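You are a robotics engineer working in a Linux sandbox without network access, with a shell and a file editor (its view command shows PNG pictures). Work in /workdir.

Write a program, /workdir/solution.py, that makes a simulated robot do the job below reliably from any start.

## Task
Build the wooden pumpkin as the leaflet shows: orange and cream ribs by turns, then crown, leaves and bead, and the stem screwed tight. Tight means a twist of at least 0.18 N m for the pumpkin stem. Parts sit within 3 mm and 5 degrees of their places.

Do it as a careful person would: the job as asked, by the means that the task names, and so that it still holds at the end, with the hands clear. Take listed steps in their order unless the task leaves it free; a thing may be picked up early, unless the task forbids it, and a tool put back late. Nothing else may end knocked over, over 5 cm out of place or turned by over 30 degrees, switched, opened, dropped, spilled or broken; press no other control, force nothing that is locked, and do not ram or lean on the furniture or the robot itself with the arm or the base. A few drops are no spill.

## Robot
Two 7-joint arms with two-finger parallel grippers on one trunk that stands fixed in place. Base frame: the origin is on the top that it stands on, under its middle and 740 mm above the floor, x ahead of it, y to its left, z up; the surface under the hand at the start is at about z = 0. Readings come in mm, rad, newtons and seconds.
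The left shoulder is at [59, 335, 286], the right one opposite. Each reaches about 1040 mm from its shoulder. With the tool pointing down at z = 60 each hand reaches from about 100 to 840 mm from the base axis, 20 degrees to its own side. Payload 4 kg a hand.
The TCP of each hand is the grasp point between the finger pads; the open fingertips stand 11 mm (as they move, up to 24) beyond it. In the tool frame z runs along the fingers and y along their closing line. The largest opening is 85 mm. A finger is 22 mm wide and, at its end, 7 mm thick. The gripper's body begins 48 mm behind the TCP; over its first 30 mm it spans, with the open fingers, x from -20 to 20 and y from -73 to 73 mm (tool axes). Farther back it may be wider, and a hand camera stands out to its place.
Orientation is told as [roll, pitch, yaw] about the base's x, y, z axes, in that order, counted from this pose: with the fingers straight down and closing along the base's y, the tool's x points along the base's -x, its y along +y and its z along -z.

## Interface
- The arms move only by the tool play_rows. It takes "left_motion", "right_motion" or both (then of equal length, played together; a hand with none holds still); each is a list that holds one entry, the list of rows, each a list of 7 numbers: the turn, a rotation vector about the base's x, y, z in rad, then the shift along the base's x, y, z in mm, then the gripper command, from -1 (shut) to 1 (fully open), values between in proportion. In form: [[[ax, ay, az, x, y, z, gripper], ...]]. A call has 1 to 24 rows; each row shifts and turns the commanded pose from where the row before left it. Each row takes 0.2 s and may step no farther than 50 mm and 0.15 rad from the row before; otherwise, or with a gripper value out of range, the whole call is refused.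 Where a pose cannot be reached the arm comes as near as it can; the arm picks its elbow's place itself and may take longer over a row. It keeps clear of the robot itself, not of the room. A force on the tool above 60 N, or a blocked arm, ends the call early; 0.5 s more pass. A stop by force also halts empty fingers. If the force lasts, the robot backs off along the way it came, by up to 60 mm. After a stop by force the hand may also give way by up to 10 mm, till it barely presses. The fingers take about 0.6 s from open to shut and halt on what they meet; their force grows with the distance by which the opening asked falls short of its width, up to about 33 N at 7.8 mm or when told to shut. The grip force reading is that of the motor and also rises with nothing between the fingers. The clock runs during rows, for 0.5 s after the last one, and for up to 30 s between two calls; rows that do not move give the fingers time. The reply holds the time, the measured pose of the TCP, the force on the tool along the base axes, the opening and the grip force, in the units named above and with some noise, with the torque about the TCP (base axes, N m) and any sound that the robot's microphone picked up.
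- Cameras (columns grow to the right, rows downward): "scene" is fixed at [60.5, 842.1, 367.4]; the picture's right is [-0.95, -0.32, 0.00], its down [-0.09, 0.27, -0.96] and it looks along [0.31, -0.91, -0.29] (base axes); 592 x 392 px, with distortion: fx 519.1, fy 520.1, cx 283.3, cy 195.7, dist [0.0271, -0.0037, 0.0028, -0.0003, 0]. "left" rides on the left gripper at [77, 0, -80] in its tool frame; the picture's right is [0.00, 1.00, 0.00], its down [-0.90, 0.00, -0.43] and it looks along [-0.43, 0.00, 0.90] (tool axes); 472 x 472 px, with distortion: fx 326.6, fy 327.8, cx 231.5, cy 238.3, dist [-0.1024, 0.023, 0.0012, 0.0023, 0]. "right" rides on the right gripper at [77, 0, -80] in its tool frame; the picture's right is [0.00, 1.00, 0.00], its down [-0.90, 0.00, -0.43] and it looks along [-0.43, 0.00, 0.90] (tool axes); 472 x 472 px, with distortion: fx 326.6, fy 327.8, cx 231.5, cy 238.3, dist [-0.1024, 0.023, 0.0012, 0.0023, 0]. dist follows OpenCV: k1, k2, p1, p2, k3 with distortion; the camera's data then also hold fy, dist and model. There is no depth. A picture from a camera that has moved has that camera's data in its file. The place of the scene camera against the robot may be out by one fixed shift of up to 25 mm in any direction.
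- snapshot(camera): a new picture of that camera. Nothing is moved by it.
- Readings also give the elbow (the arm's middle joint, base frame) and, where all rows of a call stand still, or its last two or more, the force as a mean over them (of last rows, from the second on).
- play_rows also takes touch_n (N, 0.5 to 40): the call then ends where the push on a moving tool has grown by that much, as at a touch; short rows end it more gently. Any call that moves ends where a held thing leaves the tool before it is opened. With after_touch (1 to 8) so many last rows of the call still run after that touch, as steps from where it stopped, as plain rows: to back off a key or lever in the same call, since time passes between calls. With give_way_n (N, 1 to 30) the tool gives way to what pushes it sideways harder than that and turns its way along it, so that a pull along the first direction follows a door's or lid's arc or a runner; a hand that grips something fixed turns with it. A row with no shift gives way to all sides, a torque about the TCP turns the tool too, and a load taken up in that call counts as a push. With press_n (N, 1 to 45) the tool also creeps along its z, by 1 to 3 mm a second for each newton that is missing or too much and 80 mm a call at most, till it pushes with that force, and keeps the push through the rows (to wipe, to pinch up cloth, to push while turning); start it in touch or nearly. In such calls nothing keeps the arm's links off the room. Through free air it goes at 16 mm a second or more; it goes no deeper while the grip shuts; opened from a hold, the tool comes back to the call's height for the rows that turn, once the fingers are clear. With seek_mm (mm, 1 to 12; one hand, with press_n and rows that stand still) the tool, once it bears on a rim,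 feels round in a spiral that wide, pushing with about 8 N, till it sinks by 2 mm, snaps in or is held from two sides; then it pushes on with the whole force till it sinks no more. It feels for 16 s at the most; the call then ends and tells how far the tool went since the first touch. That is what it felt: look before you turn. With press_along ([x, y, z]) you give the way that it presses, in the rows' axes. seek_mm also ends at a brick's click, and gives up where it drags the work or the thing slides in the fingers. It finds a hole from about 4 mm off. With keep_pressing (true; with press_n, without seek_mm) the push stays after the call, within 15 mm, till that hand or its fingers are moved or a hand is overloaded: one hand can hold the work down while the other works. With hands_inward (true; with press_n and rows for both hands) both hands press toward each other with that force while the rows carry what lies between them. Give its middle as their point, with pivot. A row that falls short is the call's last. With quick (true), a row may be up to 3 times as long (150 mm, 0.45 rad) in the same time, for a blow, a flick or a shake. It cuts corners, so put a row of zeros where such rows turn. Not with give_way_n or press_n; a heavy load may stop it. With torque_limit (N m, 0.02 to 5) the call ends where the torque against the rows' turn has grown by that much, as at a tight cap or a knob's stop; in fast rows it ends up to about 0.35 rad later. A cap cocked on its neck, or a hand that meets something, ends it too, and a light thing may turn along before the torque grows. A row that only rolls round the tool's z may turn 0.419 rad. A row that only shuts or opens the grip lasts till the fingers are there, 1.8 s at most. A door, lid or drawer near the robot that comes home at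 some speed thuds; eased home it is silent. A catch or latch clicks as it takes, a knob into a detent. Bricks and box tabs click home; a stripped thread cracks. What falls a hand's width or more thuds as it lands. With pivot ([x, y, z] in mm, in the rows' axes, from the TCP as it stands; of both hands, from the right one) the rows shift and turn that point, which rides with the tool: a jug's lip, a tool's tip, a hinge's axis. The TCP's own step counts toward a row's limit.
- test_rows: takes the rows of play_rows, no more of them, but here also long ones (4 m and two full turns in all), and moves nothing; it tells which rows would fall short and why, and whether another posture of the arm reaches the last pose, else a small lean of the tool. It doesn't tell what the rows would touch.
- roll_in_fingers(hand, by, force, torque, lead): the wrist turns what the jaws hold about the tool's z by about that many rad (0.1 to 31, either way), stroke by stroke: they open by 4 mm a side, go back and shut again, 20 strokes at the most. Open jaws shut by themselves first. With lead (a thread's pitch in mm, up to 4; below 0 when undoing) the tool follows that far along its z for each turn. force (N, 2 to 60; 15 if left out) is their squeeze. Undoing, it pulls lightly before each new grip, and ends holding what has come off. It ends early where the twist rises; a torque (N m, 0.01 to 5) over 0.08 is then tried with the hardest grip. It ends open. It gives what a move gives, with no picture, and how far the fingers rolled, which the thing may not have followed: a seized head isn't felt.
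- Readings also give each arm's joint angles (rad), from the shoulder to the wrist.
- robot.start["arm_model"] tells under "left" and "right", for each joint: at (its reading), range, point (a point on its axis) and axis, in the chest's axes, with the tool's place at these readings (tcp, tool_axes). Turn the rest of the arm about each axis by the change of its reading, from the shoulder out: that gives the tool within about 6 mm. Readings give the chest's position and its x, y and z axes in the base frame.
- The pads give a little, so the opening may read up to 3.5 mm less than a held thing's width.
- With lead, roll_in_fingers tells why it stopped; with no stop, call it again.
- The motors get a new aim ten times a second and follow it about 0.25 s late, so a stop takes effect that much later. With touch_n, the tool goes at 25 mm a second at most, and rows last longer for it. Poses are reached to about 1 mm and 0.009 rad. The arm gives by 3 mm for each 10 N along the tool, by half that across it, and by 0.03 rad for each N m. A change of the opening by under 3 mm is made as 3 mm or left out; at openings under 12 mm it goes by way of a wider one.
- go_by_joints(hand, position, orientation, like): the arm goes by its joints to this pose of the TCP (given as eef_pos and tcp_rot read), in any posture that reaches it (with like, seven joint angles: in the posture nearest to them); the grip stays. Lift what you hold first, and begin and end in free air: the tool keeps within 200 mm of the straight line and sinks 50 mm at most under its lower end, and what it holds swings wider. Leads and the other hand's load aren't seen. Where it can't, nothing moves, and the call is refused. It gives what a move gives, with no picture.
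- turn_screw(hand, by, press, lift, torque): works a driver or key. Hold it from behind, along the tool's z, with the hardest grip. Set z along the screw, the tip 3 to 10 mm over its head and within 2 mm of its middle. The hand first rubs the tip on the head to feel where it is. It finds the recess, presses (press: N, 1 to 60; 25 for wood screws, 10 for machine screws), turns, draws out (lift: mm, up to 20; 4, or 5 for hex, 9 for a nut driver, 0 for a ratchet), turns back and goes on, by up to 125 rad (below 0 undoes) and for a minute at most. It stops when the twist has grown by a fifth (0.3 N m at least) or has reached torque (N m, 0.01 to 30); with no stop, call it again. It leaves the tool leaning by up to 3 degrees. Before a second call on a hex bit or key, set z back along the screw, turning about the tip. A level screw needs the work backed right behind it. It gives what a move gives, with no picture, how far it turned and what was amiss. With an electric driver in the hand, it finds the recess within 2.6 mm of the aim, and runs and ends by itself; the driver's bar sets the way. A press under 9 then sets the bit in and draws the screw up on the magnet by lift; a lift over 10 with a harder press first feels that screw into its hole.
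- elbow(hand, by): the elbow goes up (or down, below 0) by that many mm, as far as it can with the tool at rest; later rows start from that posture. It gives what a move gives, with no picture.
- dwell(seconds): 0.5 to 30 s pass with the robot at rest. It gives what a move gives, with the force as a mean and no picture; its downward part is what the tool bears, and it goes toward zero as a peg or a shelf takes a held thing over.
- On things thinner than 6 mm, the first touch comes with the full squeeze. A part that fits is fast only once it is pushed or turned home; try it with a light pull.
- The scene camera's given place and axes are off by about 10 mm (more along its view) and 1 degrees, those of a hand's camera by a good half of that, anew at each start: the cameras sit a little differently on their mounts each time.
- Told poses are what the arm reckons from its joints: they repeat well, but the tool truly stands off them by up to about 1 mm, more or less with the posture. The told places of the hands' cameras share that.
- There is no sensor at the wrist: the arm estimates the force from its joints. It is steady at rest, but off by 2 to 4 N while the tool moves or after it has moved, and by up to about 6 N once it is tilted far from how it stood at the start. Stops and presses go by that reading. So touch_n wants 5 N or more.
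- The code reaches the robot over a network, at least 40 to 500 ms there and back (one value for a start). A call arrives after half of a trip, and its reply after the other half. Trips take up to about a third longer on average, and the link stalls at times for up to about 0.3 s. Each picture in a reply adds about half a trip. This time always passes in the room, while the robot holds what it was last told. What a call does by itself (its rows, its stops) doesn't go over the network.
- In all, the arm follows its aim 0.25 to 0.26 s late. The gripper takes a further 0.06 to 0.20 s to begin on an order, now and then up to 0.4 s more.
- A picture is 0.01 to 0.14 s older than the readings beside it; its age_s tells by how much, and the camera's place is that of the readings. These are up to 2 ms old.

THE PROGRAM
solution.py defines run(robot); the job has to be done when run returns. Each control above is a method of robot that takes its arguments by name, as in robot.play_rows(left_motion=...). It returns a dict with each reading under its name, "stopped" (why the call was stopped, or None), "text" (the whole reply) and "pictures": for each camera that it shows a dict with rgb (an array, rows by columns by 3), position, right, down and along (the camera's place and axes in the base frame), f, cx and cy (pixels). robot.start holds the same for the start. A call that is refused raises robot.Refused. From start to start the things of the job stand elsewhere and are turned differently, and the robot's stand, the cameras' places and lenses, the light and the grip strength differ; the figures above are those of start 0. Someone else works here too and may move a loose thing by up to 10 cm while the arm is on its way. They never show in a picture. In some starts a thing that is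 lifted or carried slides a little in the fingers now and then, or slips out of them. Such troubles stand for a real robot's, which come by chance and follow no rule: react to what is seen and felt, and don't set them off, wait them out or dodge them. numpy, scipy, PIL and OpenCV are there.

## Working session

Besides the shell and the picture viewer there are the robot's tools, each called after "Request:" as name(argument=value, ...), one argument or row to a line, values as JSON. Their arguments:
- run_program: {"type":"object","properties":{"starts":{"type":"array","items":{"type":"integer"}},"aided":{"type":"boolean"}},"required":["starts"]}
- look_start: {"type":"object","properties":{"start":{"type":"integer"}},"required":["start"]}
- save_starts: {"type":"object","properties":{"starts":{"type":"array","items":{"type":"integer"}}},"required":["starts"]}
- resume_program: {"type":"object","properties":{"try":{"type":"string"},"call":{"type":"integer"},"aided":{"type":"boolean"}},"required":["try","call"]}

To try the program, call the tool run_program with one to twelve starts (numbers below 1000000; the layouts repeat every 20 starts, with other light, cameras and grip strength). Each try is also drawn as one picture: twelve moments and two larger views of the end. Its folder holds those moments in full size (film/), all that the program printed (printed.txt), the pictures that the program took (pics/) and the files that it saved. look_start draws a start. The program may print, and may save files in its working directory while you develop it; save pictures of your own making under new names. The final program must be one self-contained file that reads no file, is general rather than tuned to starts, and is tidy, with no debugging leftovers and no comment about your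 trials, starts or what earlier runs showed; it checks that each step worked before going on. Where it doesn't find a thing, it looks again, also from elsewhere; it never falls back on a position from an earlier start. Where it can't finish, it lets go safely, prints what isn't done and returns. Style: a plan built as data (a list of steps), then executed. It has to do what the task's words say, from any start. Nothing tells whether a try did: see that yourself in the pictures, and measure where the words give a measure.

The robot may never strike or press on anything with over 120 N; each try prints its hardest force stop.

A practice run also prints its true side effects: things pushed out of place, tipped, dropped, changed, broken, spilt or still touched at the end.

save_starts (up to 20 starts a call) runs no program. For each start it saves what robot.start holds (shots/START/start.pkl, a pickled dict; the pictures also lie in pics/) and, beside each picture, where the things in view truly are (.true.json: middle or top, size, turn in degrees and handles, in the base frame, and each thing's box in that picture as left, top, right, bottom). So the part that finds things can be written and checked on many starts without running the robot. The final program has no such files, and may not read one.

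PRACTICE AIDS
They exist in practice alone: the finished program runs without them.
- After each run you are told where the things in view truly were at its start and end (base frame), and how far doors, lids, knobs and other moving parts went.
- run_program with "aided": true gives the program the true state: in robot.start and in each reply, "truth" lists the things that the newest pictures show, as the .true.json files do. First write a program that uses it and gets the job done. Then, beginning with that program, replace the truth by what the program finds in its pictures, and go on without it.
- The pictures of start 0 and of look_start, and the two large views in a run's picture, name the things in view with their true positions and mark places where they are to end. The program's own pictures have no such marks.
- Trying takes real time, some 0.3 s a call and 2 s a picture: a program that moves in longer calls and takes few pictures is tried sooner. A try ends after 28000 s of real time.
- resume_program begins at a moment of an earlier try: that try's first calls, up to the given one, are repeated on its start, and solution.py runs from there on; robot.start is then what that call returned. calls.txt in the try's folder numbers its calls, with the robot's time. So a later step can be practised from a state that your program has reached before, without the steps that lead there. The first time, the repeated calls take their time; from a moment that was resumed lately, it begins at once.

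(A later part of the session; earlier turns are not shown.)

```bash
cd /workdir; cat src/j_handling.py src/f_grasps.py src/d_finding_loose.py
```

```text
# ------------------------------------------------------------------ choosing how to bring a part to its place

class Spot:
    """A place for a part: on the bench (support None), on a thing, or in the air for the taker's move."""

    def __init__(self, place, support=None, cost=0.0, taker=None):
        self.place, self.support, self.cost, self.taker = place, support, cost, taker

    @property
    def pose(self):
        return self.place if self.support is None else self.support.pose @ self.place


Move = namedtuple("Move", "hand grasp goal cost")
STAND_OFF = shift(z=-85)


def way_out(thing, pose, support, tool):
    """The tool's poses as it draws a part from its place out into free air."""
    if support is None:
        return [tool, *(shift(z=12) @ tool @ shift(z=-back) for back in (0, 40, 95)[:2 + (thing.shape is RIB)])]
    if thing.shape is RIB:
        return [tool, shift(z=14) @ tool, shift(*pose[:3, :3] @ [20, 0, 44]) @ tool]
    return [tool, shift(z=max(ROD_TOP - pose[2, 3], 0) + 30) @ tool]


def room_at(shop, hand, thing, grasp, spot):
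    """The clearance for taking a part from this spot, or for leaving it there."""
    around, load = shop.around(hand, family(shop, thing)), carry(inv(grasp.pose), thing.shape.points)
    on_rod = spot.support is shop.base and thing.shape is not RIB
    tool = shift(z=12 * on_rod) @ spot.pose @ grasp.pose
    if spot.taker:
        return room_to_hand_over(shop, hand, thing, tool, load, spot)
    room = room_along(shop, hand, [tool, tool @ STAND_OFF], grasp.opening, around)
    if room > 0:
        way = way_out(thing, spot.pose, spot.support, tool)
        room = min(room, room_along(shop, hand, way, grasp.width, around),
                   room_along(shop, hand, way[2:] or way[1:], grasp.width, around, load))
    return room


def room_for_taking(shop, hand, thing, grasp, start):
    """The same for taking it; each grasp that has missed it where it lies asks for more."""
    if start is None:
        return 7
    return room_at(shop, hand, thing, grasp, start) - 4 * thing.misses * (start.place is thing.pose)


def room_to_hand_over(shop, giver, thing, tool, load, spot):
    taker, grasp = spot.taker.hand, spot.taker.grasp
    other_tool, postures = spot.pose @ grasp.pose, giver.arm.inverse(np.array([tool, tool @ STAND_OFF]))[0]
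    around = shop.around(taker, [thing], postures[0])
    room = room_along(shop, taker, [other_tool, other_tool @ STAND_OFF], grasp.opening, around)
    if room > 0:
        around = shop.around(giver, [thing], taker.arm.inverse(other_tool[None])[0][0])
        room = min(room, room_along(shop, giver, [tool, tool @ STAND_OFF], 42, around),
                   room_along(shop, giver, [tool], 42, shop.around(giver, [thing]), load))
    return room


def choose_move(shop, thing, start, goals, holds, onward=bool):
    """The easiest move from a spot (None: the part is in the hand) to any goal from which onward finds a way."""
    options, places = [], np.array([goal.pose for goal in goals]).reshape(-1, 1, 4, 4)
    for hand, grasps in holds:
        grasps = [grasp for grasp in grasps if grasp.fits or not any(goal.support is shop.base for goal in goals)]
        tools = np.array([grasp.pose for grasp in grasps]).reshape(-1, 4, 4)
        costs = np.array([grasp.cost + 0.7 * (hand is not shop.working) for grasp in grasps])
        joints = hand.posture[None]
        if start and grasps:
            efforts, joints = effort(hand, start.pose @ tools)
            costs += efforts + 0.3 * effort(hand, start.pose @ tools @ STAND_OFF)[0]
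        usable = np.nonzero(np.isfinite(costs))[0]
        if len(usable) and goals:
            efforts, there = effort(hand, (places @ tools[usable]).reshape(-1, 4, 4))
            total = (efforts.reshape(len(goals), -1) + costs[usable] + np.array([[goal.cost] for goal in goals])
                     + 0.2 * joint_way(there.reshape(len(goals), -1, 7), joints[usable] if start else joints))
            options += [(total[k, n], hand, grasps[usable[n]], goals[k]) for k, n in np.argwhere(np.isfinite(total))]
    room_to_take, checks, best = {}, 0, None
    for cost, hand, grasp, goal in sorted(options, key=lambda option: option[0]):
        if best and cost >= best.cost - 0.3 or checks > (60 if best else 600):
            break
        if (hand, id(grasp)) not in room_to_take:
            room_to_take[hand, id(grasp)] = room_for_taking(shop, hand, thing, grasp, start)
        room = room_to_take[hand, id(grasp)]
        if room > 1 and (not best or cost + max(7 - room, 0) < best.cost) and onward(goal):
            room, checks = min(room, room_at(shop, hand, thing, grasp, goal)), checks + 1
            if room > 1 and (not best or cost + max(7 - room, 0) < best.cost):
                best = Move(hand, grasp, goal, cost + max(7 - room, 0))
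    return best


def crowding(shop, thing, points):
    """How bad each of these points on the bench is for a part: near other things, or far from the robot's front."""
    obstacles = shop.room.placed(family(shop, thing)) + shop.room.fixed
    room = shop.room.distance(points, obstacles, 200) - norm(thing.shape.high - thing.shape.middle)
    return np.maximum(130 - room, 0) / 30 + norm(points[:, :2] - (380, 0), axis=1) / 200, room


def free_stops(shop, thing, restings):
    """Spots on the bench with room around them."""
    points = np.array([(x, y, 5.0) for x in range(-100, 700, 50) for y in range(-600, 601, 50)])
    points = points[depth_within(shop.room.bench, points) > 110]
    costs, room = crowding(shop, thing, points)
    return [Spot(flat(*points[k, :2], radians(yaw)) @ resting, cost=costs[k])
            for k in np.argsort(costs)[:25] if room[k] > 25 for yaw in range(0, 360, 30) for resting in restings]


def meetings(thing, taker):
    """Spots in the air in front of the robot, for passing a rib to the hand that makes this move."""
    slants = [*itertools.product((-50, -35, 35, 50), (0, -25, 25)), (0, -60), (0, -40), (0, 40), (0, 60)]
    poses = np.array([flat(x, y, radians(yaw), 330) @ turn(x=radians(tilt)) @ turn(y=radians(lean))
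                      for x, y in ((380, 0), (380, 130), (380, -130), (280, 0)) for yaw in range(0, 360, 30)
                      for tilt, lean in slants]) @ shift(*-thing.shape.middle)
    tools = poses @ taker.grasp.pose
    costs = effort(taker.hand, tools)[0] + effort(taker.hand, tools @ STAND_OFF)[0]
    return [Spot(pose, cost=cost, taker=taker) for pose, cost in zip(poses, costs) if np.isfinite(cost)]


def holds_of(shop, thing, start):
    if start is None:
        return [(thing.support, [thing.support.grasp._replace(pose=inv(thing.place))])]
    return [(hand, thing.grasps) for hand in shop.hands]


def last_moves(shop, thing, goals):
    """For each hand that has one, the best way to fit a part, if it could hold it as it liked."""
    return list(filter(None, (choose_move(shop, thing, None, goals, [(hand, thing.grasps)]) for hand in shop.hands)))


def hand_over(shop, rib, start, endings):
    """The best move that passes a rib, held lower down, to the other hand for one of these last moves."""
    holds = [(giver, [grasp for grasp in grasps if not grasp.fits]) for giver, grasps in holds_of(shop, rib, start)]
    moves = [choose_move(shop, rib, start, meetings(rib, ending), [(giver, grasps)])
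             for giver, grasps in holds for ending in endings if ending.hand is not giver]
    return min(filter(None, moves), key=lambda move: move.cost, default=None)


def next_move(shop, thing, goals):
    """The next move toward a part's goals, or None: straight there if it can be, else by the other hand or by stops."""
    here = None if thing.support in shop.hands else Spot(thing.place, thing.support)
    if move := choose_move(shop, thing, here, goals, holds_of(shop, thing, here)):
        return move
    endings, stops = last_moves(shop, thing, goals), free_stops(shop, thing, thing.restings)

    @lru_cache(maxsize=None)
    def first_move(start, stops_left):
        holds = holds_of(shop, thing, start)
        if stops_left:
            return choose_move(shop, thing, start, stops, holds, lambda stop: first_move(stop, stops_left - 1))
        if thing.shape is RIB:
            return hand_over(shop, thing, start, endings)
        return choose_move(shop, thing, start, goals, holds)

    return (first_move(here, 0) or first_move(here, 1) or first_move(here, 2)) if endings else None


# A way to get a part out of a corner. The kind is "grasp", "press" (shut fingertips on it) or "push" (behind it).
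Drag = namedtuple("Drag", "kind grasp way cost")


def open_ways(shop, thing):
    """The straight ways along the bench on which a part meets nothing."""
    points, obstacles = carry(thing.pose, thing.shape.points), shop.room.placed([thing]) + shop.room.fixed
    ways = np.array([(*way, 0) for length in (35, 70, 105) for way in circle(length, 24)])
    swept = points + ways[:, None, None] * np.linspace(0.2, 1, 9)[:, None, None]
    room = shop.room.distance(swept, obstacles, 20).min((1, 2))
    needed = min(shop.room.distance(points, obstacles, 20).min() - 1, room.max() - 1, 3)
    return ways[(room > needed) & (depth_within(shop.room.bench, swept[:, -1]).min(1) > 15)]


def some_drag(thing, way, cost, chance):
    """A hold, picked by chance, with which a part can be moved this way. Only what lies flat follows a press well."""
    kind, points = chance.choice(["grasp", "press", "push", "push"]), carry(thing.pose, thing.shape.points)
    if kind == "grasp":
        grasp = thing.grasps[chance.integers(len(thing.grasps))]
        return Drag(kind, grasp, way, cost + 0.3 * grasp.cost)
    spots = thing.shape.middle + (thing.shape.points - thing.shape.middle) * max(chance.uniform(-0.7, 0.7), 0)
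    if thing.shape is RIB:
        spots = [(x, 0, z) for x, z, *_ in RIB_STATIONS]
    spot, lean = carry(thing.pose, chance.choice(spots)), chance.normal(size=2) * (0.3, 0.45)
    line = spot + np.outer(np.arange(0, 90, 0.5), (0, 0, 1) if kind == "press" else -unit(way))
    tip = line[np.argmax(thing.shape.distance(thing.pose, line) > (0 if kind == "press" else chance.uniform(10, 18)))]
    lever = (spot - points.mean(0)) * (1, 1, 0)
    if kind == "press":
        cost += norm(lever) / 30 + norm(lean) + 5 * (points[:, 2].max() > 16)
    else:
        cost += 1 + norm(tip - spot) / 30 + norm(np.cross(lever, unit(way))) / (60 if lever @ way > 0 else 25)
        tip[2] = max(tip[2] - chance.uniform(0, 8), 2.5)
    tool = turn(z=chance.uniform(0, 2 * np.pi)) @ turn(*lean) @ DOWN
    fingers = carry(tool, finger_shape(0).edges.point)
    tool[:3, 3] = tip - fingers[fingers[:, 2] < fingers[:, 2].min() + 1].mean(0)
    return Drag(kind, Grasp(inv(thing.pose) @ tool, 0, 0, 0, False), way, cost + 2 * norm(lean))


def choose_drag(shop, thing):
    """The hand and the drag by which a part is best brought into the open. No two calls choose quite alike."""
    ways, chance, options, found = open_ways(shop, thing), np.random.default_rng(), [], []
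    if len(ways):
        costs = 1.5 * crowding(shop, thing, thing.middle + ways)[0] + chance.uniform(0, 1, len(ways))
        drags = [some_drag(thing, ways[k], costs[k], chance) for k in chance.integers(len(ways), size=12000)]
        tools = thing.pose @ np.array([drag.grasp.pose for drag in drags])
        options = [(drag.cost + cost, hand, drag, tool) for hand in shop.hands
                   for cost, drag, tool in zip(effort(hand, tools)[0], drags, tools) if np.isfinite(cost)]
    for cost, hand, drag, tool in sorted(options, key=lambda option: option[0]):
        end, around, room = shift(*drag.way) @ tool, shop.around(hand, [thing]), 12
        legs = [([tool], around), ([tool, tool @ STAND_OFF], shop.around(hand) if drag.kind == "push" else around),
                ([tool, end, end @ STAND_OFF], around)]
        if all((room := min(room, room_along(shop, hand, leg, drag.grasp.opening, near))) > 1 for leg, near in legs):
            found.append((cost - room / 4, hand, drag))
        if len(found) == 12:
            break
    if not found:
        raise NoWay(f"no hand can get at the {thing.name}")
    return min(found, key=lambda option: option[0])[1:]


# ------------------------------------------------------------------ ways to hold each part

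# A grasp: the tool's pose in the part's frame, the opening before and the width in the grip, a cost,
# and whether a part that is held like this can be fitted to the pumpkin.
Grasp = namedtuple("Grasp", "pose opening width cost fits")
DOWN = np.diag([-1.0, 1.0, -1.0, 1.0])
LEANS = (0, 10, -10, 20, -20, 30, -30, 40, -40)

# Points on the middle of a rib's band, each with the band's slope there in degrees and its width.
RIB_STATIONS = [(50, 28.5, 8, 25), (63.2, 37.3, 35, 21), (75.7, 48.9, 51, 21), (84.4, 64.6, 70, 21),
                (88.2, 85.5, 90, 21), (84.8, 105.5, 109, 21), (76, 121.4, 129, 21.5), (53, 132, 180, 22),
                (25.1, 123.7, 0, 21)]

# How a rib and the stem lie on the bench.
RIB_LYING = [shift(z=3) @ turn(x=side * np.pi / 2) @ shift(-68, 0, -80) for side in (1, -1)]
STEM_LYING = shift(z=13) @ turn(y=radians(94)) @ shift(z=-22.5)


def edge_grasp(pose, x, y, heading, width, lean, flip, cost=0.0, fits=True):
    """Takes a thing that lies at this pose by its edges, around the point x, y, fingertips just off the top."""
    lean = radians(lean)
    corner = shift(x, y, 1.0) @ turn(z=heading) @ shift(x=-np.clip(12 * lean, -2, 2)) @ turn(y=lean)
    tool = corner @ shift(x=-np.clip(40 * lean, -8.5, 8.5)) @ DOWN @ shift(z=-fingertip(width)) @ flip
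    return Grasp(inv(pose) @ tool, min(85, width + 20), width, cost + (lean / 0.3) ** 2, fits)


def face_grasp(x, z, lean, flip, depth, cost, fits):
    """Takes a rib by its faces, leaning in its plane, with the fingertips so deep past the point x, z."""
    tool = shift(x, 0, z) @ turn(y=radians(lean)) @ DOWN @ shift(z=depth - fingertip(6)) @ flip
    return Grasp(tool, 20, 6, cost, fits)


@lru_cache(maxsize=None)
def rib_grasps():
    """By the faces at the top of the arch; or, to pass it on, anywhere along the band by its faces or its edges."""
    grasps = [face_grasp(68, 126, lean, flip, 12.3, (lean / 20) ** 2 + 1.5 * (flip is FLIPS[0]), True)
              for lean in (0, 10, -10, 20, -20, 30, 40) for flip in FLIPS]
    for x, z, slope, width in RIB_STATIONS:
        on_arch = slope > 120
        for lean, flip in itertools.product(range(0, 360, 20), FLIPS):
            grasp = face_grasp(x, z, lean, flip, 5, 1 + 3 * on_arch, False)
            if min(hand_shape(20).distance(grasp.pose @ shift(z=-back), RIB.points).min() for back in (0, 40, 80)) > 6:
                grasps.append(grasp)
        for pose in RIB_LYING:
            along = pose[:3, :3] @ [np.cos(radians(slope)), 0, np.sin(radians(slope))]
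            point, heading = carry(pose, (x, 0, z))[:2], np.arctan2(along[1], along[0])
            grasps += [edge_grasp(pose, *point, heading, width, lean, flip, 1 + 3 * on_arch, False)
                       for lean in LEANS for flip in FLIPS]
    return grasps


def disc_grasps(width):
    return [edge_grasp(np.eye(4), 0, 0, radians(heading), width, lean, FLIPS[0])
            for heading in range(0, 360, 12) for lean in (*LEANS, 50, -50)]


def leaf_grasps(shape):
    """Across the eye, where the rod can't tip it; or, only to move it, across the blade or end to end."""
    outline = shape.solids[0].outline
    widest = outline[outline[:, 1].argmax()]
    holds = [(-2, 0, 26, 0.0, True), (widest[0] - 2, 0, 2 * widest[1], 0.0, False)]
    holds += [(shape.middle[0], np.pi / 2, np.ptp(outline[:, 0]), 2.0, False)] * int(np.ptp(outline[:, 0]) < 70)
    return [edge_grasp(np.eye(4), x, 0, heading, width, lean, flip, cost + 1.5 * fits * (flip is FLIPS[0]), fits)
            for x, heading, width, cost, fits in holds for lean in LEANS for flip in FLIPS]


def stem_grasps():
    """Along its axis, to screw it on; or from the side, leaning far enough to stand it up."""
    grasps = [Grasp(flat(0, 0, radians(heading), 24) @ DOWN @ shift(z=-fingertip(23)), 44, 23, 0.0, True)
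              for heading in range(30, 360, 60)]
    for lean, flip in itertools.product((*LEANS, 45, 50, 55, 60), FLIPS):
        cost = abs(lean) / 15 - (lean / 17) ** 2
        grasps.append(edge_grasp(STEM_LYING, 10 - 0.17 * lean, 0, 0, 26, lean, flip, cost, False))
    return grasps


def rod_grasps():
    """By the smooth part of the rod."""
    return [Grasp(flat(0, 0, radians(heading), 155) @ turn(y=radians(lean)) @ DOWN @ shift(z=-8),
                  32, 8, (lean / 20) ** 2, False) for heading in range(0, 360, 30) for lean in (0, 20, -20)]


# ------------------------------------------------------------------ finding a part that lies anyhow

SPACE = np.stack(np.mgrid[-200:201:CELL, -200:201:CELL, -1:200:CELL], -1)


def stray_votes(view, colours, others):
    """For each pixel 1 for these colours, -1 for the bench top. Others (colours, shape, pose) account for theirs."""
    own, bench = likeness(view, colours), likeness(view, ["bench"])
    for shown, shape, pose in [*others, (COLOURS, *view.fingers)]:
        there = covered(view, [(shape, pose)])
        if there.any():
            own, bench = np.maximum(own - there * likeness(view, shown), 0), bench * ~there
    return cv2.GaussianBlur(np.float32(own - bench), (0, 0), 1.0)


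def filled(views, votes, points):
    """How far the pictures agree that the part is at each of these points, up to 1. Low points are likelier."""
    total, weight, table = 0.0, 0.6, points.reshape(len(points), -1, 3)
    for view, image in zip(views, votes):
        pixels = view.pixels(table)
        nearness = view.shows(pixels) * np.minimum(330 / norm(table - view.pose[:3, 3], axis=-1), 1.2) ** 2
        vote = view.sample(image, pixels)
        total, weight = total + nearness * np.minimum(vote, 2 * vote), weight + nearness
    return (total / weight).reshape(points.shape[:-1]) - points[..., 2] / 700


def loose_poses(field, corner, shape):
    """A score and the few poses, found by chance and climbing, at which a shape best fills a field over SPACE."""
    chance = np.random.default_rng(0)
    inner = chance.uniform(shape.low, shape.high, (3000, 3))
    inner = inner[shape.distance(np.eye(4), inner) < -1][:60] - shape.middle
    size = norm(inner, axis=1).max()
    seeds = corner + CELL * np.argwhere(field >= 0.5 * field.max() - 0.01)
    turns = Rotation.random(30000, random_state=chance)
    middles = chance.choice(seeds, len(turns)) - turns.apply(chance.choice(inner, len(turns)))

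    def scores(turns, middles, image):
        cells = (inner @ turns.as_matrix().transpose(0, 2, 1) + middles[:, None] - corner) / CELL
        return map_coordinates(image, cells.T, order=1, cval=-1).mean(0)

    for reach, count in ((6, 400), (4, 200), (3, 100), (2, 60), (1, 60)):
        image = gaussian_filter(np.maximum(field, -0.5 / reach), (reach - 1) / CELL)
        best = np.argsort(-scores(turns, middles, image))[:count]
        turns, middles = turns[best], middles[best]
        for _ in range(8):
            parents = np.repeat(np.arange(count), 12)
            steps = chance.normal(size=(len(parents), 6)) * reach * np.tile(np.linspace(0, 1, 12), count)[:, None]
            turns, middles = Rotation.from_rotvec(steps[:, 3:] / size) * turns[parents], middles[parents] + steps[:, :3]
            found = scores(turns, middles, image).reshape(count, 12)
            best = 12 * np.arange(count) + found.argmax(1)
            turns, middles = turns[best], middles[best]
    poses = []
    for k in np.argsort(-found.max(1)):
        pose = shift(*middles[k]) @ turn(*turns[k].as_rotvec()) @ shift(*-shape.middle)
        if len(poses) < 4 and all(shape.distance(other, carry(pose, shape.points)).max() > 5 for other in poses):
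            poses.append(pose)
    return found.max(), poses


def right_way_up(thing, pose):
    """Of the poses in which a part looks the same, the one that is most like its first way of resting."""
    if thing.shape is RIB:
        return pose
    turned_over = shift(z=thing.shape.high[2]) @ turn(x=np.pi)
    alike = [turn(z=k * FLATS) for k in range(6)] if thing.shape is STEM else [np.eye(4), turned_over]
    return max((pose @ change for change in alike), key=lambda variant: variant[2, :3] @ thing.restings[0][2, :3])


def levelled(thing, pose):
    """The pose tipped about the part's middle till the part lies as it would on a flat top."""
    up = max((pose[:3, :3] @ resting[2, :3] for resting in thing.restings), key=lambda up: up[2])
    middle, tip = carry(pose, thing.shape.middle), unit(np.cross(up, (0, 0, 1))) * np.arccos(min(up[2], 1))
    return shift(*middle) @ turn(*tip) @ shift(*-middle) @ pose
```

```bash
cd /workdir; cat src/g_hand.py src/h_moving.py src/b_kit.py
```

```text
# ------------------------------------------------------------------ driving one hand

GIVE = 0.3  # how far the arm yields to each newton


class Hand:
    """One arm with its gripper and its camera. The aim is the pose that the arm was last told to take."""

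    def __init__(self, robot, side):
        self.robot, self.side = robot, side
        self.arm = Arm(robot.start["arm_model"][side], shift(*robot.start["chest position"]))
        self.outward = np.sign(self.arm.shoulder[1])
        self.load = self.grasp = None
        self.note(robot.start)
        self.aim, self.opening = self.pose, self.width
        self.camera = inv(self.pose) @ View(robot.start["pictures"][side], self).told
        self.mounting, self.calibrated = np.eye(4), False
        self.tint = self.rest = self.spare_rest = None

    def note(self, reply):
        """Takes in the readings of a reply, and notices a load that is gone. Tells why the call stopped, if it did."""
        reading = {key.partition("_")[2]: value for key, value in reply.items() if key.startswith(self.side)}
        self.pose = shift(*reading["eef_pos"])
        self.pose[:3, :3] = Rotation.from_euler("xyz", reading["tcp_rot"]).as_matrix() @ DOWN[:3, :3]
        self.width, self.joints, self.elbow = reading["width"], reading["joint angles"], np.array(reading["elbow"])
        stopped = reply.get("stopped")
        if self.load and not self.opening and (self.width < self.grasp.width / 2 or "left the tool" in str(stopped)):
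            thing, self.load, self.aim = self.load, None, self.pose
            thing.put(thing.pose)
            raise Lost(thing)
        return stopped

    @property
    def posture(self):
        return self.arm.inverse(self.pose[None])[0][0]

    def rows(self, poses):
        command = float(np.clip(self.opening / 42.5 - 1, -1, 1))
        return [[*turn_between(start, end).tolist(), *(end - start)[:3, 3].tolist(), command]
                for start, end in zip([self.aim, *poses], poses)]

    def play(self, poses, **options):
        """Goes through these poses, one a row. Tells why it stopped early, if it did."""
        for first in range(0, len(poses), 24):
            some = poses[first:first + 24]
            stopped = self.note(self.robot.play_rows(**{self.side + "_motion": [self.rows(some)]}, **options))
            if stopped:
                line = pose_line([self.aim, *some], 0.2)
                nearest = min(line, key=lambda pose: apart(pose, self.pose))
                self.aim = nearest if apart(nearest, self.pose) < 3 else self.pose
                return stopped
            short = apart(some[-1], self.pose)
            self.aim = some[-1] if short < 8 else self.pose
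            if short > 20:
                break
        return None

    def move(self, *corners, step=20.0, **options):
        return self.play(pose_line([self.aim, *corners], step)[1:], **options)

    def glide(self, *corners, **options):
        """A move that is meant to meet nothing."""
        if stopped := self.move(*corners, **options):
            raise Failed(stopped)

    def press(self, poses, force, **options):
        """Goes through these poses while it pushes down, and takes the push off again."""
        stopped = self.play(poses, press_n=force, press_along=[0, 0, -1], **options)
        self.aim = self.pose if stopped else shift(z=-GIVE * force) @ self.pose
        self.play([self.pose])

    def grip(self, opening):
        self.opening = opening
        self.play([self.aim])

    def follow(self, way):
        """Goes along straight lines in joint space through these postures."""
        poses = []
        for start, end in zip(way, way[1:]):
            line = self.arm.forward(joint_line(start, end, 0.008))[0]
            rows = np.cumsum([0] + [max(norm((b - a)[:3, 3]) / 40, norm(turn_between(a, b)) / 0.125)
                                    for a, b in zip(line, line[1:])])
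            marks = np.linspace(0, rows[-1], 2 + int(rows[-1]))
            poses += [line[np.abs(rows - mark).argmin()] for mark in marks]
        return self.play(poses)

    @property
    def twisted(self):
        """Whether the arm has strayed from the kind of posture that the plans reckon with."""
        return abs(self.joints[2]) > 1.4 or norm(self.arm.forward(self.posture[None])[1][0] - self.elbow) > 170

    def swing_to(self, pose):
        """Goes to a pose high in free air by the joints, ending with the elbow up; or stays, if there is no way."""
        angles = Rotation.from_matrix(pose[:3, :3] @ DOWN[:3, :3]).as_euler("xyz")
        like = self.arm.inverse(pose[None])[0][0] * self.arm.signs
        with suppress(self.robot.Refused):
            self.note(self.robot.go_by_joints(hand=self.side, position=pose[:3, 3].tolist(),
                                              orientation=angles.tolist(), like=like.tolist()))
            self.aim = pose if apart(pose, self.pose) < 5 else self.pose

    def raise_elbow(self):
        self.note(self.robot.elbow(hand=self.side, by=200))
        self.aim = self.pose

    def wait(self, seconds=0.5):
        self.note(self.robot.dwell(seconds=seconds))

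    def look(self):
        self.wait()
        if apart(self.aim, self.pose) > 2.5:
            self.aim = self.pose
        return View(self.robot.snapshot(camera=self.side)["pictures"][self.side], self)


# ------------------------------------------------------------------ the shop, and moving about in it

class Shop:
    """The robot, the kit and what is known of where everything is."""

    def __init__(self, robot):
        self.robot = robot
        self.hands = [Hand(robot, side) for side in ("left", "right")]
        self.working = self.hands[0]
        things = [Thing("leaflet", LEAFLET, ["paper"]), Thing("base", BASE, ["walnut"], rod_grasps()),
                  Thing("crown", CROWN, ["walnut"], disc_grasps(66)), Thing("bead", BEAD, ["beech"], disc_grasps(28)),
                  Thing("large leaf", LARGE_LEAF, ["green"], leaf_grasps(LARGE_LEAF)),
                  Thing("small leaf", SMALL_LEAF, ["yellow"], leaf_grasps(SMALL_LEAF)),
                  Thing("stem", STEM, ["bark"], stem_grasps(), [STEM_LYING, np.eye(4)])]
        for colour, shown in (("orange", ["orange"]), ("cream", ["cream", "beech"])):
            things.append(rack := Thing(f"{colour} rack", RACK, shown))
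            for number, seat in enumerate(RACK_SEATS, 1):
                things.append(rib := Thing(f"{colour} rib {number}", RIB, [colour], rib_grasps(), RIB_LYING))
                rib.put(seat, rack)
        self.things = {thing.name: thing for thing in things}
        self.base = self.things["base"]
        self.room = Room([hand.arm for hand in self.hands], things)

    def other(self, hand):
        return self.hands[hand is self.hands[0]]

    def around(self, hand, without=(), posture=None):
        """What a hand must keep clear of. The other arm rests, unless it holds something or has a posture given."""
        other = self.other(hand)
        if posture is None:
            posture = other.posture if other.load and other.load not in without else other.rest
        there = joint_way(posture, other.posture) < 0.05
        (tool,), (links,) = other.arm.links(posture[None], other.elbow if there else None)
        shapes = self.room.placed(without) + self.room.unsure + [(hand_shape(round(other.width)), tool)]
        if other.load and other.load not in without:
            shapes.append((other.load.shape, tool @ other.load.place))
        return Around(shapes, links)


def choose_rests(shop):
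    """Gives each arm a folded posture, as far to its own side as the wall allows.

    An arm that stands by the wall must not lean back, as its elbow may then swing to any side.
    As it has to rest over the work, it gets a spare posture too.
    """
    for hand in shop.hands:
        outward, around = hand.outward, Around([], np.full((len(LINK_RADII), 3), 1e4))
        cramped = shop.room.distance(hand.arm.shoulder[None], [], 0)[0] < 260
        if cramped:
            hand.arm.low[1] = 0.06
        radius, height, enough = (340, 510, 20) if cramped else (270, 430, 35)
        poses = np.array([flat(*hand.arm.shoulder[:2], outward * radians(heading))
                          @ flat(radius, 0, outward * np.pi / 2, height) @ DOWN for heading in range(60, -66, -5)])
        postures = hand.arm.inverse(poses)[0]
        room = shop.room.clearance(hand.arm, postures, 85, around)
        hand.rest = postures[np.argmax(room > min(room.max() - 5, enough))]
        hand.spare_rest = postures[-1] if cramped else hand.rest


def carried_points(hand):
    """Points in the tool's frame that stand for the load, as it is and after sliding a little."""
    if hand.load is None:
        return np.array([[0, side * hand.width / 2, 42.0] for side in (-1, 0, 1)])
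    points = carry(hand.load.place, hand.load.shape.points)
    return np.vstack([points, points[::3] + [0, 0, 10]])


def go(shop, hand, goal):
    """Takes the hand by a clear way to a posture, with the other arm where it is; if need be, by way of its rest."""
    around, load = shop.around(hand, posture=shop.other(hand).posture), carried_points(hand)
    clearance = partial(shop.room.clearance, hand.arm, width=hand.width, around=around, load=load)
    for tries in range(5):
        if apart(hand.pose, hand.arm.forward(goal[None])[0][0]) < 5:
            return
        if tries > 1:
            hand.raise_elbow()
        routes = ([free_way(hand.arm, *leg, clearance, margin) for leg in zip(stops, stops[1:])]
                  for stops in ([hand.posture, goal], [hand.posture, hand.rest, goal]) for margin in (20, 11, 5))
        legs = next((legs for legs in routes if all(legs)), None)
        if legs is None or tries == 4:
            raise NoWay(f"the {hand.side} hand has no clear way")
        if stopped := hand.follow(sum(legs, [])):
            raise NoWay(stopped)


def rest(shop, hand):
    go(shop, hand, hand.rest)
    if hand.twisted:
        hand.swing_to(hand.aim)


def travel(shop, hand, pose):
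    """Takes the hand to a pose. The other arm first gets out of the way, unless it holds something."""
    other = shop.other(hand)
    if other.load is None:
        try:
            rest(shop, other)
        except NoWay:
            go(shop, hand, hand.rest)
            rest(shop, other)
        shop.working = hand
    if hand.twisted and hand.load is None:
        rest(shop, hand)
    go(shop, hand, hand.arm.inverse(pose[None])[0][0])


def room_along(shop, hand, corners, width, around, load=NO_POINTS):
    """The clearance of a hand that goes straight through these poses; below zero if it can't."""
    joints, slack = hand.arm.inverse(pose_line(corners, 15.0))
    if slack.min() < 0 or np.abs(np.diff(joints, axis=0)).max(initial=0) > 0.6:
        return -1.0
    return shop.room.clearance(hand.arm, joints, width, around, load).min()


def effort(hand, poses):
    """How awkward each of these poses is for the hand, infinite if it is out of reach; and the postures."""
    joints, slack = hand.arm.inverse(poses)
    stretch = norm(poses[:, :2, 3] - hand.arm.shoulder[:2], axis=1)
    lowest = carry(poses, [(102, 0, -85), (-57, 0, -86), (0, 0, -200)])[..., 2].min(1)
    cost = (4 * np.maximum(0.3 - slack, 0) + (np.maximum(stretch - 400, 0) / 200) ** 2
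            + 12 * np.maximum(np.abs(joints[:, 0]) - 2.1, 0))
    return np.where((slack > 0.02) & (lowest > 9), cost, np.inf), joints


# The ways to hold the tool for a picture: its heading and how it leans forward and aside, in degrees.
VIEW_ANGLES = np.array([*itertools.product(range(0, 360, 20), (-40, -20, 0, 20, 40), (-20, 0, 20))])
VIEW_TURNS = np.array([turn(z=heading) @ turn(aside, ahead) @ DOWN for heading, ahead, aside in radians(VIEW_ANGLES)])


def leaning(lean=(0, 0), unlike=()):
    """The wish for a view with the tool leaning about so, and from another side than in the given views."""
    def cost(cameras):
        likeness = [np.exp(-(norm(cameras[:, :3, :3] - view.told[:3, :3], axis=(1, 2)) / 1.2) ** 2) for view in unlike]
        return norm(VIEW_ANGLES[:, 1:] - lean, axis=1) / 15 + 2.5 * sum(likeness)
    return cost


def viewpoints(shop, hand, point, distance, wish, without):
    """The best clear poses from which a hand sees a point, each with its cost."""
    cameras, poses = VIEW_TURNS @ hand.camera, VIEW_TURNS.copy()
    eyes = point - distance * cameras[:, :3, :3] @ unit(np.array([0, -0.15, 1]))
    poses[:, :3, 3] = eyes - cameras[:, :3, 3]
    costs, joints = effort(hand, poses)
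    costs += wish(cameras) + 0.5 * joint_way(joints, hand.posture) + (hand is not shop.working)
    spots = point + np.array([(0, 0, 8), (25, 0, 8), (-25, 0, 8), (0, 25, 8), (0, -25, 8)])
    screens, around, found = shop.room.placed(without) + shop.room.fixed, shop.around(hand), []
    for k in np.argsort(costs)[:np.isfinite(costs).sum()]:
        if sum(cost < costs[k] for cost, *_ in found) >= 3:
            break
        if shop.room.clearance(hand.arm, joints[k:k + 1], hand.width, around, carried_points(hand))[0] > 15:
            hidden = np.any([shape.hides(place, spots, eyes[k], 2.0) for shape, place in screens], 0).mean()
            way = shop.room.clearance(hand.arm, joint_line(hand.posture, joints[k], 0.5), hand.width, around)
            found.append((costs[k] + 6 * hidden + max(-way.min(), 0) / 25, hand, poses[k]))
    return found


def look_at(shop, point, distance, wish=leaning(), hands=None, without=()):
    """Takes a picture of a point from a clear place, with a free hand; from a little farther off if it must be."""
    for farther in (1.0, 1.2):
        options = [option for hand in hands or [hand for hand in shop.hands if hand.load is None]
                   for option in viewpoints(shop, hand, point, farther * distance, wish, without)]
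        for _, hand, pose in sorted(options, key=lambda option: option[0])[:3]:
            with suppress(NoWay):
                travel(shop, hand, pose)
                return hand.look()
    raise NoWay("no hand can look there")

# ------------------------------------------------------------------ the shapes of the kit and of the hand

def curve(knots, count):
    knots = np.array(knots, float)
    run = np.append(0, np.cumsum(norm(np.diff(knots, axis=0), axis=1)))
    return CubicSpline(run, knots)(np.linspace(0, run[-1], count))


def slots(inner, outer, width):
    return [oblong(inner, outer, -width / 2, width / 2) @ turn(z=k * SLOT_ANGLE)[:2, :2].T for k in range(10)]


def leaf(blade):
    """A leaf: a round eye with the hole at the origin, and the blade along x."""
    blade = curve(blade, 22)
    angles = np.linspace(1, -1, 30) * (np.pi - np.arctan2(blade[0, 1], blade[0, 0]))
    eye = norm(blade[0]) * np.column_stack([-np.cos(angles), np.sin(angles)])
    outline = np.vstack([blade[:0:-1], eye, blade[1:-1] * [1, -1]])
    return Shape(Solid(outline, [0, 8], [circle(HOLE, 16)], plate=True), spacing=5)


SLOT_ANGLE = np.pi / 5
HOLE = 4.3
ROD_TOP = 184.0
UPRIGHT = turn(x=np.pi / 2)
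FLIPS = (np.eye(4), turn(z=np.pi))
BASE = Shape(Solid(circle(70, 120), [0, 8]), Solid(circle(68, 120), [8, 24], slots(42.7, 57.3, 6.6)),
             Solid(circle(11, 24), [24, 108]),
             Solid(circle(36, 60), [108, 120], slots(18.7, 31.3, 6.6)),
             Solid(circle(4, 16), [120, ROD_TOP]))

# A rib's frame is that of the base when the rib sits in the slots on the x axis.
RIB_OUTLINE = np.vstack([
    [(40, 24), (43.1, 24), (43.1, 16.7), (44.4, 15.3), (55.8, 15.3), (57.1, 16.7), (57.1, 24)],
    curve([(59.2, 24), (72.8, 32.9), (85.2, 46.5), (93.8, 63.4), (98.1, 85.6), (95.1, 107.8), (84.5, 128.2),
           (69.4, 140.8), (53.3, 143.3), (43.5, 140.8), (36.7, 134)], 50),
    [(16.4, 134), (16.4, 120.2), (19.2, 120.2), (19.2, 114.7), (20.5, 113.4), (29.8, 113.4), (31.1, 114.7),
     (31.1, 120.2)],
    curve([(47.6, 120.3), (57.6, 121), (67.6, 114.5), (75, 103.1), (78.4, 85.4), (75.1, 65.9), (66.3, 51.3),
           (53.6, 41.7), (40, 39.3)], 40)])
RIB = Shape(Solid(RIB_OUTLINE, [-3, 3], frame=UPRIGHT), spacing=6)
RIB_TABS = np.array([[25.1, 0, 113.4], [50.1, 0, 15.3]])
TAB_LENGTH = 8.7

RACK_SEATS = [shift(0, 42 * k, -9.7) for k in range(-2, 3)]
RACK = Shape(block(3.3, 74.5, -105.3, 105.3, 0, 14), block(3.3, 15, -105.3, 105.3, 14, 97),
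             block(3.3, 34.5, -105.3, 105.3, 97, 110), block(29, 51, -127, 127, 0, 4))

CROWN = Shape(Solid(circle(33.1, 72), [0, 12], [circle(HOLE, 16)], plate=True), spacing=5)
LARGE_LEAF = leaf([(7.7, 10.5), (14.2, 15.6), (20.8, 18.7), (28.4, 20), (37.9, 18.9), (47.4, 15), (56.8, 9.2),
                   (66.6, 0)])
SMALL_LEAF = leaf([(8.4, 10.1), (14.2, 13.4), (22.7, 15.1), (32.2, 13.1), (41.7, 8), (50.5, 0)])
BEAD = Shape(Solid(circle(14, 36), [(0, 0.9), (3.5, 0.975), (7, 1), (10.5, 0.975), (14, 0.9)], [circle(HOLE, 16)]),
             spacing=5)
STEM = Shape(Solid(circle(16.1, 6), [(0, 1), (24.5, 0.753), (42.2, 0.78), (45.1, 0.65)]), spacing=5)
ROUND, LEAVES = (BASE, CROWN, BEAD), (LARGE_LEAF, SMALL_LEAF)
FLATS = np.pi / 3  # from one face of the stem to the next
STROKE = 2 * FLATS
STEM_SEAT, PITCH = 176.0, 1.0

# The leaflet on its stand: the origin is the middle of its front edge, and x points to its back.
LEAFLET = Shape(Solid([(0, 0), (195, 0), (195, 6), (150, 6), (155, 268), (145, 268)], [-212, 212], frame=UPRIGHT))

TRUNK = Shape(Solid(circle(49, 16), [0, 55]), block(-32, 32, -32, 32, 55, 88), block(-112, 72, -26, 26, 85, 106),
              Solid(circle(18, 12), [0, 700], frame=shift(2, 0, 100) @ turn(y=-0.235)),
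              block(-190, 30, -120, 120, 780, 1050))


def fingertip(width):
    """How far the fingertips stand beyond the TCP at this opening."""
    return np.sqrt(57.15 ** 2 - (width / 2 - 5.7) ** 2) - 32.8


def pad_shape(width):
    tip, gap = fingertip(width), width / 2
    outline = [(-11, tip - 38), (11, tip - 38), (11, tip - 3), (8, tip), (-8, tip), (-11, tip - 3)]
    return Shape(*(Solid(outline, [gap, gap + 7.2], frame=side @ UPRIGHT) for side in FLIPS))


def knuckle_shape(width):
    tip, gap = fingertip(width), width / 2
    outline = [(gap + 1, tip - 42), (gap + 28, tip - 42), (gap + 34, tip - 52), (64 + 0.14 * width, -66 - 0.35 * width),
               (30, -90), (max(1, 0.3 * gap), -60)]
    return Shape(block(-20, 20, -43, 43, -105, -48),
                 *(Solid(outline, [-19, 19], frame=side @ turn(z=np.pi / 2) @ UPRIGHT) for side in FLIPS))


@lru_cache(maxsize=None)
def finger_shape(width):
    tip, gap = fingertip(width), width / 2
    return Shape(*pad_shape(width).solids, *knuckle_shape(width).solids,
                 *(block(-8, 8, gap + 7, gap + 14, tip - 42, tip - 6, frame=side) for side in FLIPS))


@lru_cache(maxsize=None)
def hand_shape(width):
    return Shape(*finger_shape(width).solids, Solid(circle(39, 12), [-200, -105]), block(-57, -30, -19, 19, -125, -86),
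                 block(35, 84, -45, 45, -170, -138), block(62, 102, -15, 15, -119, -85), spacing=7)
```

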